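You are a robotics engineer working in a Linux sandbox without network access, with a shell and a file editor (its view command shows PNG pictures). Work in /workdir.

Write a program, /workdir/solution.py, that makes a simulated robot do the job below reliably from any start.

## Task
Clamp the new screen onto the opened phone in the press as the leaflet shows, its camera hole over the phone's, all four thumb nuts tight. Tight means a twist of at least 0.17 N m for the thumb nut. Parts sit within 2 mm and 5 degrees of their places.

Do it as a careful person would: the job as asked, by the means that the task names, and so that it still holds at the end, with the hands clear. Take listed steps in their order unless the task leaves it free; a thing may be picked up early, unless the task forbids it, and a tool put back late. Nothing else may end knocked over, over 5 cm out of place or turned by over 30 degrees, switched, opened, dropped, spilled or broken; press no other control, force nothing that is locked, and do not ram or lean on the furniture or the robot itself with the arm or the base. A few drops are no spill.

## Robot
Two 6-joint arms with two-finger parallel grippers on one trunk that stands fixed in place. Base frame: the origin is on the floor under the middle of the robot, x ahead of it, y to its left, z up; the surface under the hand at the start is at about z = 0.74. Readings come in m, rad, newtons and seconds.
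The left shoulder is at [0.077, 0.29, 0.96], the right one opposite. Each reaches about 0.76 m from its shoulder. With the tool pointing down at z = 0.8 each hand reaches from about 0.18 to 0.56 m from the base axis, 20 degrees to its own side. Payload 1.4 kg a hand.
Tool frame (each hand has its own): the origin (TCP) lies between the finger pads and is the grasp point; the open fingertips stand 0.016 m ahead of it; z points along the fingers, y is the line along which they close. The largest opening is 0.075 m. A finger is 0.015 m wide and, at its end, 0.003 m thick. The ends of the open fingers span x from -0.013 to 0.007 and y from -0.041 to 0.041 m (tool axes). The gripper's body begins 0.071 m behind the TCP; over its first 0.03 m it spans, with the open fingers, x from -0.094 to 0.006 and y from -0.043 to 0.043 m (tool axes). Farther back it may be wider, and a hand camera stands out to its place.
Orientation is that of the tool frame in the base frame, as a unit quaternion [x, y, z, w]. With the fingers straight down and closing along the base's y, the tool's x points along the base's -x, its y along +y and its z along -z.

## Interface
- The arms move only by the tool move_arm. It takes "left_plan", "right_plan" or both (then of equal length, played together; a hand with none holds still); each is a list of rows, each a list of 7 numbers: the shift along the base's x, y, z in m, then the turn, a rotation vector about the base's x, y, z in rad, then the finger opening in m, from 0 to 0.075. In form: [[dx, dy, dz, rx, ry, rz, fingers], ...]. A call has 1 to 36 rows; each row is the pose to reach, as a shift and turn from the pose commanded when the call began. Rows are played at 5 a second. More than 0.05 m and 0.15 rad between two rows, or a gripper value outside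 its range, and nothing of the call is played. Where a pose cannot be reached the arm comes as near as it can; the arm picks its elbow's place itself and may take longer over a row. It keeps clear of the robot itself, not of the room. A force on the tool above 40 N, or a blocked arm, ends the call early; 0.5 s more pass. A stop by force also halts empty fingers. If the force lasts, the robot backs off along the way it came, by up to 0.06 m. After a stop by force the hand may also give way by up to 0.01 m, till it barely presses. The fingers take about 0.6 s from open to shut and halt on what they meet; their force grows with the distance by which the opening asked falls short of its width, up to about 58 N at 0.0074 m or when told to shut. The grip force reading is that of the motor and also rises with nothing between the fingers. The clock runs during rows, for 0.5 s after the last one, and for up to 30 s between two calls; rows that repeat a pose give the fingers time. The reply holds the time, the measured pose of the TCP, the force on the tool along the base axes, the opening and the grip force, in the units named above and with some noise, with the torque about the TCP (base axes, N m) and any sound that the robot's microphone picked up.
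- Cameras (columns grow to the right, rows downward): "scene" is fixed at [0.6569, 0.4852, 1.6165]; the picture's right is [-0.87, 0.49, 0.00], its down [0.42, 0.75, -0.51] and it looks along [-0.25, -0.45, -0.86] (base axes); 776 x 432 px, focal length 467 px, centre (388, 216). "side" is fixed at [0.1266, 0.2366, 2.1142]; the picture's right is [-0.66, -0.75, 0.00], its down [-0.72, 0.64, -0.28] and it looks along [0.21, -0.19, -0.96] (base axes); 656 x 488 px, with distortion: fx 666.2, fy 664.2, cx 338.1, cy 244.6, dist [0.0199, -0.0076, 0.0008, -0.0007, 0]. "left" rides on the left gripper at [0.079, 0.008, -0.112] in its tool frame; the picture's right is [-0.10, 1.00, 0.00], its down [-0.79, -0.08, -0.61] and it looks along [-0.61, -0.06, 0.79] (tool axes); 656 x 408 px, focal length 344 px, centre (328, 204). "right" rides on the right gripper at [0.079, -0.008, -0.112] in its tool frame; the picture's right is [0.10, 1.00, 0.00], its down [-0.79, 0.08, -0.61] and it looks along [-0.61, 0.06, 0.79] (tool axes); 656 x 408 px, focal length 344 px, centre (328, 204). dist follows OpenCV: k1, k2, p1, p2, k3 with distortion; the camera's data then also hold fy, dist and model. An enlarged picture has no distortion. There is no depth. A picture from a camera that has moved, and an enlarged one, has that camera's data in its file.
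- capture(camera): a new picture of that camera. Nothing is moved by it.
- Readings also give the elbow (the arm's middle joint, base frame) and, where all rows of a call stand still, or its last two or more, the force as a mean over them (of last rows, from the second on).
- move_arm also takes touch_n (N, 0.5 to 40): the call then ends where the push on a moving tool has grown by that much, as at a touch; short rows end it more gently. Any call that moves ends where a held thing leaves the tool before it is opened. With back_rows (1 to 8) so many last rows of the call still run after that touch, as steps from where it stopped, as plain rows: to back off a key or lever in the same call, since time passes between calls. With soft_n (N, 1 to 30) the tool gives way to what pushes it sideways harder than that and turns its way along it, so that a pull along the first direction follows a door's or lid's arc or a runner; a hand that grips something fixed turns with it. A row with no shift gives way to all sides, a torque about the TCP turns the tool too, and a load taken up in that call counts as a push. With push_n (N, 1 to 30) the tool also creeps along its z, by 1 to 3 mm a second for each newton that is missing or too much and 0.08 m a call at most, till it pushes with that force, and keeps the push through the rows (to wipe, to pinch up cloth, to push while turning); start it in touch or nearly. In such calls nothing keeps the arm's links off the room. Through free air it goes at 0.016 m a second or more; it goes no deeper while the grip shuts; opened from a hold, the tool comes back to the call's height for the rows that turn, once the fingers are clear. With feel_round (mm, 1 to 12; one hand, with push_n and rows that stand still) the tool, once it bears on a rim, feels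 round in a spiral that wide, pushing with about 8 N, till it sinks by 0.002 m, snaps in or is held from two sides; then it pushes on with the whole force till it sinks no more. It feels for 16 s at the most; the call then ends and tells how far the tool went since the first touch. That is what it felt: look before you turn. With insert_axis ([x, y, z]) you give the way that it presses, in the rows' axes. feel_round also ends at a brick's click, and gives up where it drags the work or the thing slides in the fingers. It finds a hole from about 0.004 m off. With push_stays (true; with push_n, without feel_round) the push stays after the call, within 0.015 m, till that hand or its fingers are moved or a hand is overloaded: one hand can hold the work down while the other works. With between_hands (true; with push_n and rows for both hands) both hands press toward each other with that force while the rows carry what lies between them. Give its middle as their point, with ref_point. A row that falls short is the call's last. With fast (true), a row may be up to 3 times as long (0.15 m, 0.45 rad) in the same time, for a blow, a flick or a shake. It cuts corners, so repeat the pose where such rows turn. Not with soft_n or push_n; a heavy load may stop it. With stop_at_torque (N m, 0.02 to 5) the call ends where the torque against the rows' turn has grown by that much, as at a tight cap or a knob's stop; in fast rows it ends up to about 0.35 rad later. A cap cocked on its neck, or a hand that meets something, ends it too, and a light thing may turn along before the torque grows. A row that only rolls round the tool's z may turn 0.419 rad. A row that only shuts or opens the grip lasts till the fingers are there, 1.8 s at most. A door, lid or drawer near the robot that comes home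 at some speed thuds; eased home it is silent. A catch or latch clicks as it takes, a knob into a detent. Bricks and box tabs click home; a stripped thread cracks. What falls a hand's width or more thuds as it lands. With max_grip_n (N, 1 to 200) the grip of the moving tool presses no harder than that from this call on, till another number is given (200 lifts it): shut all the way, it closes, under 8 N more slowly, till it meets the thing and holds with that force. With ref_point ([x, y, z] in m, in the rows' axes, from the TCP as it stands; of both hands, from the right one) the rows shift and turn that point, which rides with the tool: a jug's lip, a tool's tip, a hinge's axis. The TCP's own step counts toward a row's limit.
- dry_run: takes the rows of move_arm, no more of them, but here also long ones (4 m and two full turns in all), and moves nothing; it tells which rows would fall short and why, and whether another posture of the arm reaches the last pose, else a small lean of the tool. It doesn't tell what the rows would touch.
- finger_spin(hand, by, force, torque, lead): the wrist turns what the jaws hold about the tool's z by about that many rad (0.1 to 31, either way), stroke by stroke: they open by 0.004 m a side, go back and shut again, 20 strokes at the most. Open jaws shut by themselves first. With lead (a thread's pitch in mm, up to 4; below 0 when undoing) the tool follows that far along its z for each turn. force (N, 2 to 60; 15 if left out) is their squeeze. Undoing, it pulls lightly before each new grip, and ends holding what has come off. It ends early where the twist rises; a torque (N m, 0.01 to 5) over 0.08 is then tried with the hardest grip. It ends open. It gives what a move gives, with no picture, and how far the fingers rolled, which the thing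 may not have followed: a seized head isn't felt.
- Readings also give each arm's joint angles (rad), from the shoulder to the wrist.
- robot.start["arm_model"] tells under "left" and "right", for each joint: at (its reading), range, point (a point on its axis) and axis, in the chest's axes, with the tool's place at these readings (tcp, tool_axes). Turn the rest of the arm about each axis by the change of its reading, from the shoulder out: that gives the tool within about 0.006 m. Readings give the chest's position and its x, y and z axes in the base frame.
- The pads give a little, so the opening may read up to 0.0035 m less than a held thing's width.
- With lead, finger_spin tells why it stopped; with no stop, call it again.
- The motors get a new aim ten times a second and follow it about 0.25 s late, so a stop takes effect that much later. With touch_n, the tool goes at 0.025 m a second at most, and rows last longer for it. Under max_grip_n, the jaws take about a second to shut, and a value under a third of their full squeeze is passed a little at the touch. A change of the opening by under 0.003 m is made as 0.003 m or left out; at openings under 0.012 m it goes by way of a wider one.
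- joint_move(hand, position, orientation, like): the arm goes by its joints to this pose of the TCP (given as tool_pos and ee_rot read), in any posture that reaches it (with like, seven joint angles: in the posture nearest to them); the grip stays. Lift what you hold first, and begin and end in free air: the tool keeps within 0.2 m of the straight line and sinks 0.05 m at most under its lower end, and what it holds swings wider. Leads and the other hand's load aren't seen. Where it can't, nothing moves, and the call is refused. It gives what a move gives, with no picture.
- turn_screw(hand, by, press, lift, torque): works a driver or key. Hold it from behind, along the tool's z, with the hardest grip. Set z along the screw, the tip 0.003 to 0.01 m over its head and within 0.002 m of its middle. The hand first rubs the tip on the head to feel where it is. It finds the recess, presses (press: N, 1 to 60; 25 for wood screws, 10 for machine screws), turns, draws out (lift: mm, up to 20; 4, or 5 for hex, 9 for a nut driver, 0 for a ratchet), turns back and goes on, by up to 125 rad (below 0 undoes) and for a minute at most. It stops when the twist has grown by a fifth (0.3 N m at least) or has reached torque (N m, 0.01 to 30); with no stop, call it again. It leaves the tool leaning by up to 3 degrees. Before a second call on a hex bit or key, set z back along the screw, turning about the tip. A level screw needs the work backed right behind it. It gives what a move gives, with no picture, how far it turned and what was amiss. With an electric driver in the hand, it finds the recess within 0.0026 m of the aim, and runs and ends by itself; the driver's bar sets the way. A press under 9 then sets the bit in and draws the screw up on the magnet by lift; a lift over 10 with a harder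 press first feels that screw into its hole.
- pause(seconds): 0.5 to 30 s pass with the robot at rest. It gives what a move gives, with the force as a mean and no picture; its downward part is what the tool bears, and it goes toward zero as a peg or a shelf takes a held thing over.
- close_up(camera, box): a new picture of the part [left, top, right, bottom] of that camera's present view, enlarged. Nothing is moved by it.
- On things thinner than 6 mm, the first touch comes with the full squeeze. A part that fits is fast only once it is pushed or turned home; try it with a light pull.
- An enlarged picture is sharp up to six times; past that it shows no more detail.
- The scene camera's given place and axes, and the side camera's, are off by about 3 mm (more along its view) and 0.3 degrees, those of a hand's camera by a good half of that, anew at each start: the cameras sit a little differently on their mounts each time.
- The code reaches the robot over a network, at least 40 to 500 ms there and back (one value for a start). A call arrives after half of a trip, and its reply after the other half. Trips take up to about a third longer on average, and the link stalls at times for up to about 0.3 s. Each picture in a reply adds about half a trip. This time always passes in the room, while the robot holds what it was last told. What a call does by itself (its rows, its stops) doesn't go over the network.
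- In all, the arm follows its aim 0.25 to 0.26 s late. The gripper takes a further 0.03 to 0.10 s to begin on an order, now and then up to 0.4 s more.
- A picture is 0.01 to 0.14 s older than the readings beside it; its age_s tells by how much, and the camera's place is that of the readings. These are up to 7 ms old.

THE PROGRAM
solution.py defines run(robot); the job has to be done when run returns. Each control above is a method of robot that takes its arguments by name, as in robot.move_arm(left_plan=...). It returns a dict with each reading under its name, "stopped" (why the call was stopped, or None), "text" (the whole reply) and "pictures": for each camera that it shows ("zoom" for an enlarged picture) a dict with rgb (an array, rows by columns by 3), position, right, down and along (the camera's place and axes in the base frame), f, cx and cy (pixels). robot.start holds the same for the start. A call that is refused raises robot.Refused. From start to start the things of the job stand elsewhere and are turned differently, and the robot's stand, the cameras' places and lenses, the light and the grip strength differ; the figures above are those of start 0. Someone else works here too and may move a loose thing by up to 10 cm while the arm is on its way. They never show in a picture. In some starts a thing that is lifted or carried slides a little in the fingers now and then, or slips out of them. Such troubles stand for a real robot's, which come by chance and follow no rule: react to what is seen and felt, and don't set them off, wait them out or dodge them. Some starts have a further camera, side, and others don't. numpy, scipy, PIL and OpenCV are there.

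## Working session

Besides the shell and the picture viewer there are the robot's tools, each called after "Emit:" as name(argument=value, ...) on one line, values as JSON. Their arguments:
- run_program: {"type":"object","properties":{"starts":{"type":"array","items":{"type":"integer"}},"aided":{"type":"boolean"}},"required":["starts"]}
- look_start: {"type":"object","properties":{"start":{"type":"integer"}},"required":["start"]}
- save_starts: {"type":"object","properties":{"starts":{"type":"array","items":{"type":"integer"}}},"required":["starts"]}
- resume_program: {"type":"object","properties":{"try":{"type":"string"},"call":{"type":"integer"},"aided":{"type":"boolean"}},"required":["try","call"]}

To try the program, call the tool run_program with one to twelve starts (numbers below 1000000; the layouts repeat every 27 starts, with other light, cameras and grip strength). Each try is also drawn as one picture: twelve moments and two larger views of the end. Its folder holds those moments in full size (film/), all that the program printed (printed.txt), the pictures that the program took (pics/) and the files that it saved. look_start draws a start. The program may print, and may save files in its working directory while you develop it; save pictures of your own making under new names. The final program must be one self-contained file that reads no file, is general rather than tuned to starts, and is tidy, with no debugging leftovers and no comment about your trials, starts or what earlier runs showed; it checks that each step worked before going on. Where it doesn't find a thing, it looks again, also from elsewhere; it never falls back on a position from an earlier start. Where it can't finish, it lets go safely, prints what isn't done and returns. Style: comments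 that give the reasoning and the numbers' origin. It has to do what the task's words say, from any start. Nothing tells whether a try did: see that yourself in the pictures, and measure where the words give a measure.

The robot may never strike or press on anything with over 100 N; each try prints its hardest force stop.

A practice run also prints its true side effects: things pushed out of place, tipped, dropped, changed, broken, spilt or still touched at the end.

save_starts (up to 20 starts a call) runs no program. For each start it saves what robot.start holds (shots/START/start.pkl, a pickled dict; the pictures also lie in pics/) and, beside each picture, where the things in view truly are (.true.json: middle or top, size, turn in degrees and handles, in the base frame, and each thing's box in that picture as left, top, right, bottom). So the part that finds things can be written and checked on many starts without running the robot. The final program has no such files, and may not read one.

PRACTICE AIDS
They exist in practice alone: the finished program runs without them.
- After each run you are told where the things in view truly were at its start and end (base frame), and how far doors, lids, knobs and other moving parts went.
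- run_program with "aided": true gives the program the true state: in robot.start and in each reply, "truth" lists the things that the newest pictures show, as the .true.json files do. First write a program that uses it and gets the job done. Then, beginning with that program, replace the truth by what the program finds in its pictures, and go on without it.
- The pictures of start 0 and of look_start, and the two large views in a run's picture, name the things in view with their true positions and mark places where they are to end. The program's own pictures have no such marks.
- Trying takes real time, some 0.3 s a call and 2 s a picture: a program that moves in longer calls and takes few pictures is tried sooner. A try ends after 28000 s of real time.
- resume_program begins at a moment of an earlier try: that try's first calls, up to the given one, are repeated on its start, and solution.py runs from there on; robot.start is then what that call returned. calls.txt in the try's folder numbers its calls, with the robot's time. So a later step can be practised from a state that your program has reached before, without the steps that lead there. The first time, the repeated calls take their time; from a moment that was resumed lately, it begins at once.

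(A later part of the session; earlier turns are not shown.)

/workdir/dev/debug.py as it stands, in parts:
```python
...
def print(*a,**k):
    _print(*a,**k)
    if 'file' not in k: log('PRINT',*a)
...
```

```bash
cd /workdir; awk '/FELL plate/{f=1} f' runs/050_start58/log.txt | grep -v "  rub\|  gauge" | cut -c1-250 | head -50
```

```text
[ 980|493| 667s] FELL plate from (7.0 -31.0 85.6) to [('(6.5 -109.8 46.0)', 0.0, 'tilt', 28, [0.74, 0.831])]
[ 985|497| 667s] find scene bed 0.81/1.41s 0.24/0.44s 0.20/0.36s 0.34/0.53s (502.5 43.7 0.0)y0.2 t0.0
[ 988|498| 667s] find scene parts tray 0.88/1.56s (0.62/1.11s) (487.5 -167.2 -0.0)y6.5 t0.0
[ 990|499| 667s] find scene phone tray 0.97/1.73s (0.74/1.28s) (470.7 245.3 -0.0)y177.6 t0.1
[ 998|502| 667s] find scene plate 0.79/1.08l 0.86/1.19f 0.98/1.74p (504.1 -51.2 25.0)y179.9 t27.4
[1004|506| 667s] find scene nut 0.96/1.63s 0.96/1.64s 0.96/1.65s 0.96/1.62s (399.8 -99.0 4.1)y0.3 t0.0 (405.6 -150.7 4.1)y0.5 t0.0 (411.4 -202.4 4.1)y0.6 t0.0 (417.3 -254.1 4.1)y-0.3 t0.0
[1004|506| 667s] stock plate (504.1 -51.2 25.0)y179.9 t27.4 nut (399.8 -99.0 4.1)y0.3 t0.0 nut (405.6 -150.7 4.1)y0.5 t0.0 nut (411.4 -202.4 4.1)y0.6 t0.0 nut (417.3 -254.1 4.1)y-0.3 t0.0
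[1004|506| 667s] ERRORS bed ? | !!pad -7,4,0 | !!pho -7,4,0 | !!scr -7,4,0 | !!par 8,-408,9 | !!pho -8,4,1 | !!pla -5,7,-0 | !!nut -7,3,-0 | !!nut -6,3,0 | !!nut -7,4,-0 | nut -6,3,0 missing []
[1004|506| 667s] STEP righting the plate
[1005|506| 667s] right plate (504.1 -51.2 25.0)y179.9 t27.4 right tool (500.6 -66.2 56.1)y172.3 t150.7 c 0.0 o26 -> (262.5 -300.0 6.2)y-100.0 t5.5 tool (264.2 -303.9 40.6)y-100.0 t160.0 0.0
[1013|509| 682s] look r  all 0.87/0.61 surp (1.0 -1.6 -0.0)(-0.3 -0.1 -0.0) err (-8.8 2.8 3.2)(0.9 -1.2 -0.4) scree:0.97 bed:0.56 parts:0.79 phone:0.83 *plate:0.96  2.8s
[1017|512| 685s] look r  all 0.80/0.62 surp (-0.9 1.3 -0.1)(-0.0 -0.1 -0.1) err (-9.6 3.9 2.5)(0.9 -1.3 -0.6) scree:0.93 bed:0.54 parts:0.75 phone:0.70 *plate:0.98  2.5s
[1023|517| 690s] look r  all 0.76/0.61 surp (0.4 -0.3 -0.3)(-0.0 0.0 -0.1) err (-9.3 3.5 2.2)(0.8 -1.3 -0.7) scree:0.86 bed:0.45 parts:0.70 phone:0.64 *plate:0.98  2.5s
[1023|517| 690s]   over (1.1 -0.1 -0.0)(-0.1 0.2 -0.1)
[1036|523| 699s]   closed (14.6) (-1.9 -1.6 -4.0)(-0.5 0.5 0.0) [-0.7 -0.8  3.3]
[1042|526| 702s] look r  all 0.64/0.50 surp (1.4 -1.9 -0.8)(-0.1 0.1 -0.3) err (-7.9 1.6 1.6)(0.7 -1.1 -1.0) scree:0.91 bed:0.31 parts:0.53 phone:0.62 LOAD 0.96/0.69 (0.1 0.2 -0.5)(-0.5 0.3 0.1) 3.6s
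[1042|526| 702s]   grip (1.7 0.9 -3.5)(-4.9 -0.2 -0.1)
[1058|531| 711s] look r  all 0.96/0.67 surp (-0.2 -0.2 0.1)(0.1 -0.1 -0.0) err (-8.0 0.1 2.2)(0.4 -2.0 -1.1) parts:0.85 nut:0.79 nut:0.86 nut:0.87 LOAD 0.95/0.53 (0.1 0.1 0.1)(-0.0 0.2 -0.2) 3.4s
[1078|541| 727s] find scene bed 0.99/1.75s (502.5 43.7 0.0)y0.2 t0.0
[1080|542| 727s] find scene parts tray 0.97/1.75s (0.72/1.30s) (487.5 -167.2 -0.0)y6.4 t0.0
[1082|543| 727s] find scene phone tray 0.97/1.73s (0.74/1.28s) (470.7 245.2 -0.0)y177.6 t0.1
[1094|547| 727s] find scene plate 0.84/1.13l 0.87/1.19f 0.39/0.69f 0.82/1.15l
[1099|551| 727s] find scene nut 0.96/1.63s 0.96/1.64s 0.96/1.64s 0.96/1.63s (399.8 -98.9 4.0)y0.3 t0.0 (405.6 -150.7 4.1)y0.4 t0.0 (411.5 -202.4 4.1)y0.4 t0.0 (417.3 -254.1 4.1)y-0.3 t0.0
[1099|551| 727s] scout ['plate']
[1105|554| 740s] look l  all 0.95/0.66 surp (-1.9 -2.0 0.1)(-0.2 -0.2 0.5) err (-10.4 1.6 0.7)(-1.2 -0.7 -2.6) pad:0.14 phone:0.09 scree:0.73 bed:0.93 phone:0.94 nut:0.82  2.4s
[1119|559| 740s] find scene plate 0.90/1.24f 0.84/1.11l 0.39/0.68l 0.78/1.09f
[1134|564| 740s] find left plate 0.85/1.11l 0.62/0.75l 0.38/0.59p 0.64/0.84l
[1134|564| 740s] scout ['plate']
[1143|568| 760s] look r  all 0.97/0.71 surp (0.0 0.4 -1.0)(-0.0 -0.5 -0.3) err (-8.8 5.3 1.1)(0.8 -1.9 -1.0) pad:0.50 phone:0.42 scree:0.96 bed:0.94 parts:0.93 nut:0.85 nut:0.83 nut:0.85 nut:0.85  2.5s
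[1158|573| 760s] find scene plate 0.83/1.12l 0.90/1.23f 0.79/1.10f 0.82/1.16l
[1174|578| 760s] find right plate 0.33/0.61f 0.42/0.66l 0.86/1.08l 0.60/0.81p
[1174|578| 760s] scout ['plate']
[1184|582| 781s] look l  all 0.94/0.71 surp (-1.2 -0.4 -0.3)(0.3 0.7 0.1) err (-9.2 2.0 1.2)(-1.3 -0.3 -2.6) phone:0.30 scree:0.94 bed:0.90 phone:0.95  3.0s
[1198|587| 781s] find scene plate 0.81/1.10l 0.87/1.22f 0.39/0.69f 0.84/1.17l
[1211|592| 781s] find left plate 0.69/0.91l 0.76/0.90l 0.75/0.95l 0.55/0.77p
[1211|592| 781s] scout ['plate']
[1222|596| 801s] look r  all 0.96/0.68 surp (0.2 -0.3 0.1)(-0.4 -0.6 -0.3) err (-8.1 5.3 2.0)(0.5 -2.1 -1.1) pad:0.76 scree:0.90 bed:0.91 parts:0.94 nut:0.86 nut:0.86 nut:0.86 nut:0.85  2.8s
[1236|601| 801s] find scene plate 0.85/1.19f 0.83/1.10l 0.82/1.16l 0.77/1.08f
[1250|606| 801s] find right plate 0.73/0.97l 0.51/0.77l 0.81/1.17l 0.56/0.74f
[1250|606| 801s] scout ['plate']
[1259|610| 820s] look l  all 0.95/0.70 surp (-1.1 -2.0 0.7)(0.3 0.1 0.1) err (-10.8 0.8 1.9)(-1.1 -0.6 -2.7) pad:0.78 scree:0.97 bed:0.94 phone:0.94  2.5s
[1272|615| 820s] find scene plate 0.83/1.11l 0.88/1.20f 0.39/0.68p 0.84/1.18l
[1289|620| 820s] find left plate 0.63/0.81p 0.37/0.64l 0.44/0.76f 0.44/0.71l
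[1289|620| 820s] scout ['plate']
[1299|624| 840s] look r  all 0.98/0.66 surp (-0.8 1.7 0.2)(0.1 -0.3 -0.1) err (-9.9 5.8 2.3)(0.7 -1.9 -1.0) phone:0.29 scree:0.33 bed:0.83 parts:0.94 nut:0.85 nut:0.76 nut:0.86 nut:0.86  2.7s
[1312|629| 840s] find scene plate 0.81/1.10l 0.94/1.22p 0.85/1.19l 0.77/1.07f
[1325|634| 840s] find right plate 0.45/0.71f 0.59/0.75l 0.86/1.04l 0.58/0.75f
[1325|634| 840s] stock nut (399.4 -98.9 4.0)y0.3 t0.0 nut (405.5 -151.2 4.0)y0.4 t0.0 nut (411.6 -203.3 4.1)y0.4 t0.0 nut (417.4 -255.5 4.1)y-0.3 t0.0 plate (713.6 -13.5 -0.2)y-3.7 t1.5
[1325|634| 840s] ERRORS bed -7,4,0 | pad -0,0,0 | pho -0,0,0 | scr -0,0,0 | par 1,-2,1 | pho 0,2,0 | nut -0,-1,-0 | nut 1,-1,-0 | nut 1,-1,-0 | nut 2,-2,-0 | !!pla 450,283,-84 missing []
[1325|634| 840s] DUMP righting_the_plate
```

```bash
cd /workdir; cat dev/slips.py; python3 dev/slips.py 039 041 049 050 2>&1 | cut -c1-220; python3 - <<'E'
import cv2,glob,numpy as np
T=[]
for s,n in ((54,555),(58,540)):
    f=sorted(glob.glob('runs/050_start%d/pics/*scene*.png'%s)); print(len(f),f[:2])
E
```

```text
exec(open('/workdir/dev/rl.py').read())
import re,sys
for run in sorted(sum([glob.glob('/workdir/runs/%s_*'%a) for a in sys.argv[1:]],[])):
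    L=open(run+'/log.txt').read().split('\n'); calls=[int(re.match(r'\[ *\d+\| *(\d+)',l).group(1)) for l in L if 'reply' in l and 'left the tool' in l]
    if not calls: continue
    LK=looks(run); times={int(l.split()[0]):(float(l.split()[1]),l.split()[-1]) for l in open(run+'/calls.txt') if l.split()[0].isdigit()}
    for c in calls:
        b=[s for s in LK if s['call']<c][-1]; a=[s for s in LK if s['call']>c][0]
        ld=[l for l in b['loads'] if l]
        if not ld: print(run,c,'no load'); continue
        kind=b['things'][ld[0][0]][0]; p=b['things'][ld[0][0]][1]; bed=[t for t in b['things'] if t[0]=='bed'][0][1]
        tb=[(t['centre'],t['yaw']+90,t['tilt']) for t in b['truth'] if NAMES[kind] in t['name']]
        ta=[(t['centre'],t['yaw']+90,t['tilt']) for t in a['truth'] if NAMES[kind] in t['name']]
        row=[re.search(r'row \d+',l).group(0) for l in L if 'reply' in l and 'left the tool' in l and '|%3d|'%c in l]
        print(run[-11:],c,kind,'last look',b['call'],row,'dt %.1f'%(times[c][0]-times[b['call']][0]),'bed',bed[:2],'\n    from',[t for t in tb if t[0] not in [u[0] for u in ta]],'to',[t for t in ta if t[0] not in [u[0] for u in tb]])
/workdir/runs/039_start0 408 no load
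039_start14 150 phone last look 149 ['row 5'] dt 2.5 bed [ 0.56 -0.02] 
    from [([0.525, 0.183, 0.765], -5.0, 1)] to [([0.522, 0.181, 0.748], -7.0, 0)]
/workdir/runs/039_start14 491 no load
041_start28 91 pad last look 89 ['row 7'] dt 5.2 bed [ 0.51 -0.06] 
    from [([0.512, -0.33, 0.765], 0.0, 0)] to [([0.531, -0.237, 0.777], 0.0, 39)]
041_start35 378 nut last look 377 ['row 6'] dt 2.5 bed [0.56 0.09] 
    from [([0.476, -0.117, 0.772], 9.0, 0)] to [([0.495, -0.048, 0.751], 12.0, 0)]
041_start38 267 screen last look 266 ['row 7'] dt 2.2 bed [ 0.55 -0.06] 
    from [([0.358, 0.061, 0.76], 39.0, 0)] to [([0.347, 0.056, 0.742], 42.0, 0)]
041_start45 293 nut last look 292 ['row 4'] dt 1.7 bed [ 0.56 -0.1 ] 
    from [([0.459, -0.319, 0.773], 12.0, 0)] to [([0.459, -0.32, 0.751], 9.0, 0)]
041_start45 447 nut last look 446 ['row 6'] dt 2.1 bed [ 0.56 -0.1 ] 
    from [([0.448, -0.268, 0.771], 12.0, 0)] to [([0.501, -0.34, 0.751], 22.0, 0)]
49_start108 231 phone last look 230 ['row 1'] dt 1.3 bed [0.51 0.08] 
    from [] to []
049_start57 357 nut last look 355 ['row 5'] dt 3.6 bed [ 0.51 -0.06] 
    from [([0.43, -0.191, 0.772], 0.0, 0)] to [([0.468, -0.166, 0.756], 120.0, 153)]
049_start71 207 screen last look 206 ['row 6'] dt 3.7 bed [ 0.56 -0.01] 
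    from [([0.362, 0.12, 0.764], -80.0, 0)] to [([0.363, 0.133, 0.742], -87.0, 0)]
050_start54 263 phone last look 262 ['row 6'] dt 3.2 bed [0.51 0.09] 
    from [([0.531, 0.211, 0.769], 6.0, 7)] to [([0.531, 0.216, 0.752], 5.0, 7)]
050_start56 79 pad last look 78 ['row 8'] dt 3.2 bed [ 0.51 -0.06] 
    from [([0.531, -0.342, 0.764], 0.0, 1)] to [([0.531, -0.341, 0.748], 0.0, 0)]
050_start56 127 pad last look 125 ['row 1'] dt 4.7 bed [ 0.51 -0.06] 
    from [([0.518, -0.055, 0.815], 1.0, 11)] to [([0.518, -0.05, 0.778], 0.0, 0)]
050_start56 130 pad last look 125 ['row 1'] dt 7.3 bed [ 0.51 -0.06] 
    from [([0.518, -0.055, 0.815], 1.0, 11)] to [([0.518, -0.05, 0.778], 0.0, 0)]
050_start58 278 phone last look 275 ['row 5'] dt 8.5 bed [0.5  0.04] 
    from [([0.508, 0.073, 0.798], -2.0, 55)] to [([0.301, -0.315, 0.745], 74.0, 0)]
050_start66 400 screen last look 399 ['row 7'] dt 2.3 bed [0.57 0.03] 
    from [([0.405, 0.05, 0.761], 267.0, 0)] to [([0.403, 0.06, 0.742], 259.0, 0)]
050_start66 658 nut last look 657 ['row 1'] dt 0.6 bed [0.57 0.03] 
    from [] to []
35 ['runs/050_start54/pics/000_scene.png', 'runs/050_start54/pics/001_scene.png']
27 ['runs/050_start58/pics/000_scene.png', 'runs/050_start58/pics/001_scene.png']
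```

```bash
cd /workdir; sed -n '/TROUBLE/,$p' runs/050_start56/log.txt | grep -v "  rub\|  gauge\|find scene \(parts\|phone t\|nut\|plate\|bed\)\|ERRORS" | cut -c1-230 | sed -n 1,130p
```

```text
[ 159| 79|  77s] TROUBLE
[ 159| 79|  77s] PRINT Trouble in laying in the pad: the right arm stopped: stopped in row 8 (right hand): the held thing left the tool; the commanded pose is now the measured one.
[ 184| 93|  83s] find scene screen 0.99/1.85p (0.30/0.59f) (511.1 225.1 10.3)y-114.7 t0.3
[ 187| 94|  83s] find scene phone 0.99/1.90f (448.0 120.6 4.1)y-5.6 t0.2
[ 201| 99|  83s] find scene pad 0.98/1.49f 0.98/1.48f 0.73/0.97l 0.72/0.98l (528.8 -344.3 3.2)y0.3 t0.3
[ 205|103|  83s] stock screen (511.1 225.1 10.3)y-114.7 t0.3 phone (448.0 120.6 4.1)y-5.6 t0.2 plate (533.3 -236.8 4.0)y0.2 t0.1 pad (528.8 -344.3 3.2)y0.3 t0.3 nut (429.3 -247.1 4.0)y-0.0 t0.0 nut (429.1 -195.1 4.0)y0.1 t0.0 nut 
[ 205|103|  83s] STEP laying in the pad
[ 206|103|  83s] plan pad r lean 20 along   0 hd    0 c 0.2 o68 -> (0.51 -0.06    0) c 0.1 o72
[ 215|106| 101s] look r  all 0.99/0.70 surp (-0.0 0.2 0.3)(-0.0 0.1 -0.1) err (-3.1 -2.7 0.5)(-2.8 -0.3 2.6) bed:0.93 parts:0.94 plate:0.96 *pad:0.96 nut:0.56 nut:0.67  3.5s
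[ 219|109| 104s] look r  all 0.99/0.73 surp (-0.3 0.2 -0.1)(0.1 0.0 0.0) err (-3.5 -2.4 0.3)(-2.7 -0.2 2.6) parts:0.94 plate:0.97 *pad:0.98  2.4s
[ 224|112| 107s] look r  all 0.99/0.69 surp (0.1 -0.1 0.3)(-0.0 -0.1 -0.0) err (-3.4 -2.4 0.6)(-2.8 -0.3 2.6) parts:0.94 plate:0.97 *pad:0.98  3.2s
[ 224|112| 107s]   over (-0.7 0.8 0.5)(0.1 0.1 -0.1)
[ 232|117| 113s]   closed (57.2) (0.3 -0.4 0.6)(-0.2 -0.1 -0.1) [-0.3  0.3  4.3]
[ 237|120| 116s] look r  all 0.98/0.81 surp (-0.2 0.2 -0.4)(0.1 0.1 0.0) err (-3.7 -2.3 0.1)(-2.7 -0.2 2.6) parts:0.92 plate:0.97 LOAD 0.98/0.59 (0.5 -0.2 0.6)(-0.2 0.2 0.0) 3.0s
[ 237|120| 116s]   grip (0.2 0.2 0.8)(-0.2 -0.2 -0.0)
[ 248|125| 124s] look r  all 0.96/0.64 surp (-0.2 -0.6 -1.8)(-0.2 -0.3 -0.3) err (-2.6 -4.0 -1.5)(-3.1 -1.4 2.3) bed:0.93 parts:0.90 phone:0.83 LOAD 0.98/0.62 (1.6 0.1 3.8)(0.2 -0.0 -0.1) 2.7s
[ 254|127| 128s]    reply: stopped in row 1 (right hand): the held thing left the tool; the commanded pose is now the measured one ['stopped in row 1 (right hand): the held thing left the tool; the commanded pose is now the measur
[ 254|127| 128s] TROUBLE
[ 254|127| 128s] PRINT Trouble in laying in the pad: the right arm stopped: stopped in row 1 (right hand): the held thing left the tool; the commanded pose is now the measured one.
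[ 256|130| 131s]    reply: stopped in row 1 (right hand): the held thing left the tool; the commanded pose is now the measured one ['stopped in row 1 (right hand): the held thing left the tool; the commanded pose is now the measur
[ 256|130| 131s] TROUBLE
[ 256|130| 131s] PRINT Trouble in laying in the pad: the right arm stopped: stopped in row 1 (right hand): the held thing left the tool; the commanded pose is now the measured one.
[ 289|145| 141s] find scene screen 0.99/1.83p (0.32/0.61f) (511.0 225.1 10.1)y-114.7 t0.3
[ 293|146| 141s] find scene phone 0.99/1.90f (447.9 120.6 4.0)y-5.6 t0.2
[ 307|151| 141s] find scene pad 0.98/1.48p 0.98/1.44l 0.67/0.93l 0.56/0.76l (514.5 -52.6 30.9)y0.7 t0.8
[ 313|155| 141s] stock screen (511.0 225.1 10.1)y-114.7 t0.3 phone (447.9 120.6 4.0)y-5.6 t0.2 plate (533.2 -236.8 3.8)y0.1 t0.2 pad (514.5 -52.6 30.9)y0.7 t0.8 nut (429.2 -247.1 4.0)y0.1 t0.0 nut (429.1 -195.2 4.0)y-0.1 t0.0 nut 
[ 313|155| 141s] STEP laying in the pad
[ 315|155| 141s] plan pad r lean 16 along -12 hd    1 c 0.3 o72 -> (0.51 -0.06    0) c 0.1 o72
[ 324|158| 160s] look r  all 0.99/0.74 surp (0.3 0.2 -1.4)(-0.1 -0.1 0.0) err (-1.8 -3.4 -1.0)(-2.8 -1.3 3.0) bed:0.97 parts:0.90 phone:0.90 scree:0.95 phone:0.97 plate:0.95 *pad:0.96  3.5s
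[ 328|161| 163s] look r  all 0.98/0.62 surp (0.1 -0.3 0.0)(-0.1 0.0 -0.0) err (-2.0 -3.8 -0.9)(-2.9 -1.1 2.9) bed:0.96 parts:0.91 phone:0.89 phone:0.38 *pad:0.98  2.5s
[ 336|168| 170s] look r  all 0.97/0.62 surp (-0.2 0.1 0.0)(0.1 -0.0 0.1) err (-2.2 -3.7 -0.9)(-2.8 -1.2 3.0) bed:0.93 parts:0.89 phone:0.89 *pad:0.98  2.4s
[ 336|168| 170s]   over (-0.0 1.0 -0.2)(0.2 0.0 0.1)
[ 342|171| 174s]   closed (57.5) (-2.5 -1.5 -7.2)(-0.5 0.7 -0.2) [0.3 0.2 1.2]
[ 348|174| 177s] look r  all 0.96/0.68 surp (-0.0 -0.2 -0.0)(0.2 0.1 0.1) err (-2.3 -3.8 -0.8)(-2.6 -1.1 3.1) bed:0.95 parts:0.90 phone:0.88 LOAD 0.98/0.59 (-4.7 0.0 -5.7)(-0.1 -0.7 -0.2) 3.8s
[ 348|174| 177s]   grip (-2.8 0.0 -6.5)(-0.0 0.7 -0.2)
[ 355|178| 181s] look r  all 0.98/0.66 surp (0.0 -0.5 -0.6)(-0.2 -0.1 -0.1) err (-2.6 -4.4 -1.8)(-2.9 -1.4 2.5) bed:0.95 parts:0.91 phone:0.86 phone:0.76 plate:0.67 LOAD 0.98/0.60 (-0.0 0.0 -0.1)(0.0 0.0 0.0) 3.0s
[ 363|182| 185s] look r  all 0.98/0.67 surp (0.2 0.2 0.3)(-0.1 -0.1 0.1) err (-2.4 -4.2 -1.5)(-3.0 -1.5 2.5) bed:0.98 parts:0.91 phone:0.88 phone:0.33 LOAD 0.98/0.57 (0.0 -0.0 0.1)(-0.1 -0.1 0.0) 2.9s
[ 363|182| 185s]   hover (-0.6 0.4 0.9)(-0.0 0.2 0.1)
[ 369|185| 188s] look r  all 0.98/0.68 surp (0.5 0.0 0.4)(0.1 -0.0 -0.0) err (-2.0 -4.2 -1.2)(-2.9 -1.5 2.5) bed:0.98 parts:0.89 phone:0.87 phone:0.63 LOAD 0.97/0.51 (-0.0 -0.0 0.1)(0.0 -0.1 0.1) 3.5s
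[ 374|188| 191s] look r  all 0.99/0.68 surp (0.4 -0.7 -0.2)(0.0 -0.1 -0.1) err (-1.6 -4.9 -1.4)(-2.9 -1.6 2.4) bed:0.98 parts:0.88 phone:0.88 phone:0.72 LOAD 0.96/0.49 (0.1 -0.0 -0.1)(-0.1 0.1 0.0) 3.2s
[ 380|191| 194s] look r  all 0.98/0.70 surp (0.8 -0.0 0.4)(0.1 -0.1 -0.1) err (-0.8 -4.8 -0.9)(-2.7 -1.7 2.6) bed:0.98 parts:0.88 phone:0.88 phone:0.85 LOAD 0.96/0.45 (-0.0 -0.0 -0.1)(0.1 -0.1 0.0) 3.0s
[ 386|194| 196s] look r  all 0.97/0.69 surp (-1.7 1.8 -0.8)(0.2 0.2 0.2) err (-2.5 -3.0 -1.7)(-2.6 -1.5 2.7) bed:0.96 parts:0.87 phone:0.88 phone:0.83 LOAD 0.96/0.45 (-0.0 -0.0 0.0)(-0.1 0.0 0.0) 3.7s
[ 395|197| 200s] look r  all 0.96/0.68 surp (0.4 -0.4 0.6)(0.0 0.1 0.1) err (-2.1 -3.1 -0.6)(-2.5 -1.1 3.1) bed:0.95 parts:0.89 phone:0.88 phone:0.72 plate:0.50 LOAD 0.91/0.44 (0.1 0.1 -0.2)(-0.0 0.1 -0.1) 4.5s
[ 420|211| 212s] look r  all 0.95/0.68 surp (0.7 -0.9 2.2)(0.1 -0.1 -0.1) err (-1.4 -4.0 1.6)(-2.5 -1.2 2.9) bed:0.93 parts:0.89 phone:0.87 phone:0.62 plate:0.78 LOAD 0.90/0.42 (-0.2 0.1 0.4)(-0.1 -0.2 -0.0) 3.2s
[ 420|211| 212s]   end (0.8 -0.3 7.4)(0.2 -0.3 -0.0) (7.9 7.0 7.6 7.2) [-1.  -0.6  7.7] [([0.51, -0.06, 0.766], 0.0, 0, [0.762, 0.77])]
[ 427|215| 216s] look r  all 0.98/0.65 surp (-1.0 0.3 -2.4)(-0.1 0.1 0.1) err (-2.5 -4.1 -1.6)(-2.8 -1.5 2.6) bed:0.95 parts:0.91 phone:0.86 phone:0.78 plate:0.67 LOAD 0.98/0.61 (0.1 -0.0 -0.2)(0.1 0.2 0.1) 2.9s
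[ 433|218| 219s] look r  all 0.98/0.66 surp (0.1 -0.3 0.2)(-0.0 -0.0 -0.1) err (-2.4 -4.4 -1.4)(-2.9 -1.5 2.5) bed:0.97 parts:0.91 phone:0.88 phone:0.41 LOAD 0.98/0.57 (-0.0 -0.0 0.0)(0.0 -0.1 -0.0) 2.8s
[ 433|218| 219s]   hover (0.1 -1.3 0.4)(-0.1 0.1 -0.2)
[ 439|221| 222s] look r  all 0.98/0.67 surp (0.2 0.2 -0.1)(-0.1 -0.1 0.1) err (-2.2 -4.3 -1.6)(-2.9 -1.6 2.5) bed:0.98 parts:0.90 phone:0.87 phone:0.55 LOAD 0.97/0.53 (0.0 -0.0 0.0)(-0.0 -0.0 0.0) 3.2s
[ 444|224| 225s] look r  all 0.98/0.68 surp (0.9 -0.4 0.2)(-0.0 -0.1 -0.0) err (-1.3 -4.7 -1.4)(-2.9 -1.7 2.5) bed:0.98 parts:0.90 phone:0.88 phone:0.62 LOAD 0.96/0.51 (0.0 -0.0 -0.0)(-0.0 -0.0 0.0) 2.9s
[ 450|227| 228s] look r  all 0.98/0.69 surp (-0.7 0.3 -0.4)(-0.0 -0.0 -0.0) err (-1.8 -4.2 -1.6)(-2.7 -1.7 2.7) bed:0.97 parts:0.88 phone:0.88 phone:0.84 LOAD 0.96/0.48 (-0.1 0.0 0.1)(0.0 -0.1 0.1) 3.1s
[ 455|230| 230s] look r  all 0.97/0.70 surp (-0.4 1.1 -0.1)(0.2 0.2 0.2) err (-2.2 -3.1 -1.7)(-2.5 -1.5 2.8) bed:0.96 parts:0.87 phone:0.89 phone:0.86 LOAD 0.96/0.45 (-0.0 0.0 -0.1)(0.0 -0.0 -0.1) 3.3s
[ 464|233| 234s] look r  all 0.96/0.68 surp (0.6 -0.6 0.4)(-0.1 -0.0 0.0) err (-1.7 -3.5 -0.5)(-2.6 -1.1 3.1) bed:0.94 parts:0.89 phone:0.88 phone:0.71 plate:0.33 LOAD 0.91/0.43 (0.1 0.0 -0.2)(-0.0 0.1 -0.1) 3.9s
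[ 488|247| 246s] look r  all 0.95/0.69 surp (-0.0 -0.7 1.0)(0.1 -0.2 -0.1) err (-1.7 -4.2 0.5)(-2.5 -1.3 3.0) bed:0.94 parts:0.89 phone:0.88 phone:0.67 plate:0.75 LOAD 0.90/0.41 (-0.2 0.1 0.2)(-0.1 -0.1 0.0) 3.8s
[ 488|247| 246s]   end (0.3 -0.1 7.6)(0.3 -0.6 0.1) (8.4 6.9 8.1 7.2) [-2.2 -0.9  7.1] [([0.51, -0.06, 0.766], 0.0, 0, [0.761, 0.77])]
[ 496|251| 251s] look r  all 0.97/0.66 surp (-0.3 0.3 -1.2)(-0.2 0.1 -0.1) err (-2.1 -4.2 -1.6)(-2.9 -1.6 2.5) bed:0.94 parts:0.91 phone:0.87 phone:0.81 plate:0.71 LOAD 0.98/0.61 (0.0 0.0 -0.1)(0.1 0.2 0.0) 2.5s
[ 502|255| 255s] look r  all 0.98/0.68 surp (-0.3 0.3 0.2)(-0.0 0.0 0.0) err (-2.4 -3.9 -1.5)(-2.9 -1.6 2.5) bed:0.97 parts:0.91 phone:0.88 phone:0.44 LOAD 0.98/0.57 (0.1 0.0 -0.0)(0.0 -0.0 -0.0) 2.7s
[ 502|255| 255s]   hover (0.1 1.1 1.3)(0.2 -0.2 0.2)
[ 508|258| 258s] look r  all 0.99/0.68 surp (0.4 -0.4 0.3)(0.1 0.1 0.1) err (-2.0 -4.4 -1.2)(-2.9 -1.5 2.5) bed:0.98 parts:0.90 phone:0.87 phone:0.60 LOAD 0.97/0.53 (-0.0 -0.1 0.1)(-0.0 -0.1 0.0) 2.9s
[ 514|261| 260s] look r  all 0.98/0.68 surp (0.7 -0.8 -0.1)(-0.1 -0.2 -0.1) err (-1.3 -5.2 -1.3)(-3.0 -1.7 2.4) bed:0.97 parts:0.90 phone:0.88 phone:0.63 LOAD 0.96/0.50 (-0.0 -0.0 -0.0)(-0.0 -0.0 0.0) 3.6s
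[ 520|264| 263s] look r  all 0.98/0.69 surp (-0.6 0.6 -0.4)(0.1 -0.0 -0.0) err (-1.8 -4.2 -1.6)(-2.7 -1.7 2.6) bed:0.97 parts:0.88 phone:0.89 phone:0.86 LOAD 0.96/0.47 (-0.0 -0.0 -0.0)(0.0 -0.0 0.1) 2.9s
[ 525|267| 266s] look r  all 0.96/0.69 surp (-0.6 1.5 -0.0)(0.2 0.1 0.1) err (-2.4 -2.7 -1.5)(-2.6 -1.5 2.7) bed:0.94 parts:0.87 phone:0.88 phone:0.85 LOAD 0.96/0.44 (0.0 -0.0 -0.0)(-0.0 -0.0 -0.0) 3.1s
[ 533|270| 270s] look r  all 0.96/0.68 surp (0.5 -1.1 0.0)(-0.0 0.0 0.1) err (-1.9 -3.6 -0.6)(-2.5 -1.1 3.1) bed:0.95 parts:0.89 phone:0.88 phone:0.69 plate:0.33 LOAD 0.90/0.45 (0.1 0.0 -0.2)(-0.1 0.1 -0.1) 2.9s
[ 555|284| 282s] look r  all 0.95/0.68 surp (0.1 0.2 1.5)(0.1 -0.1 -0.1) err (-1.8 -3.4 0.9)(-2.5 -1.2 3.0) bed:0.93 parts:0.89 phone:0.87 phone:0.68 plate:0.71 LOAD 0.92/0.45 (-0.2 0.1 0.3)(-0.0 -0.1 0.1) 3.0s
[ 555|284| 282s]   end (0.7 0.9 7.5)(0.3 -0.4 -0.1) (8.1 6.9 7.8 7.2) [-1.2 -0.2  7.7] [([0.51, -0.059, 0.766], 0.0, 0, [0.762, 0.77])]
[ 555|284| 282s] TROUBLE
[ 555|284| 282s] PRINT Trouble in laying in the pad: the pad does not go down in the press.
[ 575|291| 295s] look r  all 0.95/0.62 surp (1.9 -1.6 -1.5)(-1.9 -1.1 0.7) err (2.5 -2.0 -1.1)(-1.2 -2.4 3.5) bed:0.89 phone:0.74 phone:0.89 LOAD 0.97/0.71 (-0.0 0.1 0.0)(0.1 0.1 0.0) 2.6s
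[ 606|309| 310s] find scene screen 0.99/1.84p (0.30/0.59f) (511.2 224.9 10.6)y-114.7 t0.3
[ 608|310| 310s] find scene phone 0.99/1.90f (448.0 120.6 4.1)y-5.6 t0.2
[ 611|312| 310s] find scene pad 0.98/1.76f (305.7 -64.9 0.6)y119.0 t0.5
[ 615|316| 310s] stock screen (511.2 224.9 10.6)y-114.7 t0.3 phone (448.0 120.6 4.1)y-5.6 t0.2 plate (533.4 -236.9 4.1)y0.1 t0.2 pad (305.7 -64.9 0.6)y119.0 t0.5 nut (429.3 -247.2 4.0)y-0.0 t0.0 nut (429.1 -195.2 4.0)y0.1 t0.0 nut
[ 615|316| 310s] STEP laying in the pad
[ 617|316| 310s] plan pad r lean 24 along -12 hd  119 c 0.0 o72 -> (0.51 -0.06    0) c 0.1 o72
[ 625|319| 326s] look r  all 0.99/0.75 surp (-0.9 -1.4 -0.7)(-0.3 -0.4 0.3) err (1.7 -3.1 -1.4)(-1.2 -2.7 3.3) bed:0.95 phone:0.88 phone:0.96 *pad:0.96  2.2s
[ 629|322| 329s] look r  all 0.98/0.74 surp (0.1 -0.4 -0.5)(-0.1 -0.1 -0.1) err (2.2 -3.2 -1.5)(-1.3 -2.7 3.2) phone:0.69 phone:0.41 *pad:0.98  2.5s
[ 633|325| 332s] look r  all 0.98/0.74 surp (-0.0 -0.1 -0.2)(-0.1 0.0 -0.0) err (2.2 -3.3 -1.8)(-1.3 -2.7 3.2) phone:0.56 *pad:0.98  2.2s
[ 633|325| 332s]   over (0.4 -0.9 -1.2)(-0.2 -0.2 -0.0)
[ 637|328| 337s]   closed (57.5) (-0.1 -0.9 0.4)(-0.3 -0.1 0.0) [-0.4  0.5  6.1]
[ 642|331| 340s] look r  all 0.71/0.40 surp (-0.1 -0.1 -0.2)(-0.0 -0.0 0.0) err (2.1 -3.4 -1.9)(-1.4 -2.7 3.2) phone:0.71 LOAD 0.98/0.72 (-1.0 0.0 1.6)(-0.2 -0.4 0.0) 2.0s
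[ 642|331| 340s]   grip (-1.5 0.0 1.1)(-0.2 0.4 -0.0)
[ 655|336| 349s] look r  all 0.97/0.64 surp (-0.4 0.4 -0.1)(0.1 -0.1 0.0) err (-2.6 -4.4 -1.6)(-3.2 -1.6 2.2) bed:0.94 parts:0.91 phone:0.85 phone:0.23 LOAD 0.98/0.62 (0.0 -0.0 -0.1)(0.1 0.1 -0.1) 2.9s
[ 660|339| 352s] look r  all 0.98/0.66 surp (-0.2 0.3 1.0)(0.0 0.1 -0.1) err (-2.7 -4.2 -0.6)(-3.2 -1.4 2.1) bed:0.97 parts:0.92 phone:0.87 phone:0.23 LOAD 0.98/0.59 (0.1 -0.0 0.0)(0.0 0.0 0.0) 2.4s
[ 664|342| 355s] look r  all 0.98/0.67 surp (0.4 -0.3 0.0)(-0.1 -0.1 0.0) err (-2.3 -4.5 -0.6)(-3.3 -1.5 2.1) bed:0.98 parts:0.91 phone:0.86 LOAD 0.98/0.57 (-0.0 0.0 0.0)(-0.0 -0.1 -0.0) 2.5s
[ 664|342| 355s]   hover (-1.1 -0.6 -1.2)(-0.1 0.1 -0.1)
[ 668|345| 358s] look r  all 0.96/0.66 surp (0.0 -0.4 -0.4)(0.0 0.1 0.0) err (-2.3 -4.9 -1.0)(-3.3 -1.4 2.1) bed:0.94 parts:0.91 phone:0.87 LOAD 0.98/0.54 (-0.0 -0.1 0.1)(0.1 -0.0 0.0) 2.4s
[ 672|348| 360s] look r  all 0.95/0.64 surp (0.6 -0.2 -0.3)(-0.0 -0.1 -0.1) err (-1.7 -5.1 -1.3)(-3.3 -1.5 1.9) bed:0.94 parts:0.92 phone:0.87 phone:0.17 LOAD 0.97/0.51 (0.0 -0.0 0.0)(-0.0 0.0 0.0) 2.7s
[ 678|351| 363s] look r  all 0.95/0.65 surp (-0.2 0.2 0.5)(-0.0 0.0 0.0) err (-1.8 -4.6 -0.9)(-3.1 -1.5 2.2) bed:0.94 parts:0.91 phone:0.88 phone:0.41 LOAD 0.96/0.48 (-0.0 -0.1 0.0)(-0.0 -0.0 0.0) 2.9s
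[ 682|354| 365s] look r  all 0.94/0.65 surp (-0.6 1.1 -0.0)(0.2 0.0 0.2) err (-2.5 -3.5 -0.9)(-2.9 -1.5 2.4) bed:0.92 parts:0.90 phone:0.87 phone:0.62 LOAD 0.96/0.49 (-0.0 0.0 0.0)(0.1 -0.0 0.0) 2.6s
[ 690|357| 369s] look r  all 0.93/0.66 surp (0.2 -0.7 0.1)(-0.1 -0.0 0.0) err (-2.3 -3.9 0.1)(-2.9 -1.2 2.6) bed:0.91 parts:0.91 phone:0.88 phone:0.49 LOAD 0.89/0.40 (-0.1 0.0 -0.2)(-0.1 -0.2 -0.0) 3.7s
[ 697|361| 373s] look r  all 0.91/0.65 surp (0.6 -0.0 1.0)(0.0 -0.1 -0.1) err (-1.6 -3.9 1.1)(-2.8 -1.3 2.5) bed:0.89 parts:0.89 phone:0.88 phone:0.62 LOAD 0.86/0.43 (0.0 0.0 0.1)(-0.1 0.1 -0.0) 2.8s
[ 697|361| 373s]   end (0.6 0.4 0.0)(0.2 0.1 0.2) (-0.0 0.1 -0.2 0.2) [-0.9  0.7  2. ] [([0.51, -0.059, 0.758], 0.0, 0, [0.754, 0.762])]
[ 702|365| 378s] look r  all 0.96/0.64 surp (-0.4 -0.8 -1.2)(-0.1 0.2 -0.1) err (-2.1 -4.7 -0.1)(-3.0 -1.0 2.5) bed:0.94 parts:0.90 phone:0.85 pad:0.98  1.8s
[ 702|365| 378s]   placed (0.3 0.2 0.1)(0.0 0.0 0.0)
[ 702|365| 378s] DUMP laying_in_the_pad
[ 702|365| 378s] STEP laying in the phone
[ 704|365| 378s] plan screen l lean 12 along  -0 hd   65 c 0.1 o72 -> (0.31 0.00  120) c 0.0 o72
[ 720|369| 391s] look l  all 0.99/0.92 surp (-0.5 -1.0 2.7)(0.3 -0.1 0.8) err (0.5 2.6 -1.7)(0.9 1.0 4.3) phone:0.93 *scree:0.98  6.0s
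[ 723|372| 394s] look l  all 0.99/0.93 surp (0.4 -1.7 -0.0)(-0.1 0.1 -0.1) err (1.0 1.1 -2.5)(0.9 1.2 4.2) phone:0.93 *scree:0.99  2.2s
[ 729|378| 399s] look l  all 0.99/0.94 surp (0.3 -0.2 0.1)(-0.1 0.0 0.0) err (1.4 0.9 -2.5)(0.8 1.2 4.2) phone:0.93 *scree:0.99  2.2s
[ 729|378| 399s]   over (-0.4 0.1 0.1)(-0.2 -0.0 0.0)
[ 734|381| 403s]   closed (59.1) (-4.7 2.3 -5.3)(0.4 1.1 0.1) [1.5 0.2 4. ]
[ 739|384| 406s] look l  all 0.92/0.72 surp (-1.6 1.1 -0.4)(-0.1 0.1 0.1) err (-0.3 2.0 -2.7)(0.8 1.3 4.4) phone:0.92 LOAD 0.99/0.95 (-0.6 0.0 -5.3)(1.1 0.1 -0.2) 2.8s
[ 739|384| 406s]   grip (-0.5 0.2 -5.3)(-1.1 0.1 0.0)
[ 752|389| 414s] look l  all 0.92/0.51 surp (-1.8 4.6 -0.2)(0.2 1.2 0.9) err (-0.2 8.7 -3.7)(1.4 0.9 4.5) bed:0.88 phone:0.85 phone:0.14 LOAD 0.99/0.93 (-0.0 -0.0 0.1)(0.1 -0.0 0.0) 2.8s
[ 789|409| 430s] find scene screen 0.99/1.79p (0.30/0.58f) (307.5 6.7 -2.5)y120.2 t0.6
[ 791|410| 430s] find scene phone 0.99/1.90f (448.8 119.4 4.0)y-6.2 t0.1
[ 799|415| 430s] stock screen (307.5 6.7 -2.5)y120.2 t0.6 phone (448.8 119.4 4.0)y-6.2 t0.1 plate (533.3 -236.9 4.0)y0.2 t0.1 nut (429.3 -247.1 4.0)y0.0 t0.0 nut (429.1 -195.2 4.0)y0.1 t0.0 nut (429.4 -299.1 4.0)y0.2 t0.0 nut (429
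[ 800|415| 430s] plan phone l lean 28 along -12 hd   -6 c 0.0 o71 -> (0.51 -0.06    0) c 0.4 o71
[ 808|418| 446s] look l  all 0.98/0.80 surp (-3.0 -3.8 -0.8)(-0.4 0.3 0.1) err (-2.3 2.4 -5.6)(0.4 1.3 4.4) pad:0.85 bed:0.92 phone:0.94 scree:0.90 *phone:0.98  2.4s
[ 812|421| 449s] look l  all 0.99/0.83 surp (-0.7 -1.5 0.6)(-0.4 0.4 -0.0) err (-2.5 1.5 -5.1)(0.1 1.6 4.4) pad:0.73 bed:0.85 phone:0.94 *phone:0.99  2.4s
[ 817|425| 452s] look l  all 0.99/0.86 surp (-0.2 0.2 -0.2)(-0.0 0.0 -0.0) err (-2.7 1.7 -5.3)(0.0 1.7 4.4) pad:0.56 bed:0.85 phone:0.93 *phone:0.99  2.4s
[ 817|425| 452s]   over (1.1 0.7 0.2)(0.0 -0.1 0.0)
[ 823|428| 457s]   closed (59.4) (-0.1 0.0 -0.2)(0.0 0.2 -0.0) [1.  1.  3.8]
[ 828|431| 460s] look l  all 0.95/0.67 surp (-0.2 0.9 0.2)(0.0 0.1 0.1) err (-2.9 2.6 -5.1)(0.1 1.8 4.5) pad:0.71 bed:0.88 phone:0.91 LOAD 0.99/0.88 (1.2 -0.0 0.2)(0.1 -0.0 0.0) 2.7s
[ 828|431| 460s]   grip (1.0 -0.0 0.7)(0.1 0.0 0.1)
[ 838|435| 469s] TROUBLE
[ 838|435| 469s] PRINT Trouble in laying in the phone: dropped on purpose.
[ 847|439| 477s] FELL phone from (-2.6 51.0 89.5) to [('(-27.9 85.2 14.0)', 173.0, 'tilt', 164, [0.74, 0.768])]
[ 873|452| 477s] find scene screen 0.99/1.79p (0.36/0.58l) (307.6 6.6 -2.3)y120.2 t0.6
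[ 892|456| 477s] find scene phone 0.40/0.75f 0.59/1.03l 0.40/0.75f 0.58/1.00l
[ 901|461| 477s] scout ['phone']
[ 907|464| 498s] look l  all 0.91/0.75 surp (-1.1 -0.9 0.1)(-0.0 0.0 0.3) err (-3.1 2.2 -3.0)(1.6 1.2 4.3) pad:0.83 bed:0.75 scree:0.97 phone:0.94  2.4s
[ 925|469| 498s] find scene phone 0.40/0.75f 0.65/1.03l 0.40/0.76f 0.60/1.01l
[ 944|474| 498s] find left phone 0.50/0.71l 0.49/0.70l 0.50/0.68f 0.28/0.48f
[ 944|474| 498s] scout ['phone']
[ 955|478| 524s] look r  all 0.97/0.76 surp (0.2 -1.5 -0.3)(-0.4 -0.5 0.4) err (-1.8 -4.6 -0.4)(-2.3 -1.4 3.4) pad:0.79 bed:0.88 parts:0.92 scree:0.97 plate:0.93 nut:0.85 nut:0.85 nut:0.64 nut:0.81  2.8s
[ 974|483| 524s] find scene phone 0.40/0.75f 0.40/0.76f 0.33/0.55p 0.29/0.59f
[ 992|488| 524s] find right phone 0.51/0.83l 0.52/0.83p 0.35/0.58l 0.44/0.67p
[ 992|488| 524s] scout ['phone']
```

```bash
cd /workdir; python3 - <<'E'
import cv2,glob,numpy as np
T=[]
for s in (54,58,56,63):
    f=sorted(glob.glob('runs/050_start%d/pics/*scene*.png'%s)); im=cv2.imread(f[-1]); im=cv2.resize(im,(776,432)); cv2.putText(im,str(s),(4,420),0,.7,(0,255,255),2); T.append(im)
cv2.imwrite('dev/m.png',np.vstack([np.hstack(T[:2]),np.hstack(T[2:])]))
E
```

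```text
(no output)
```

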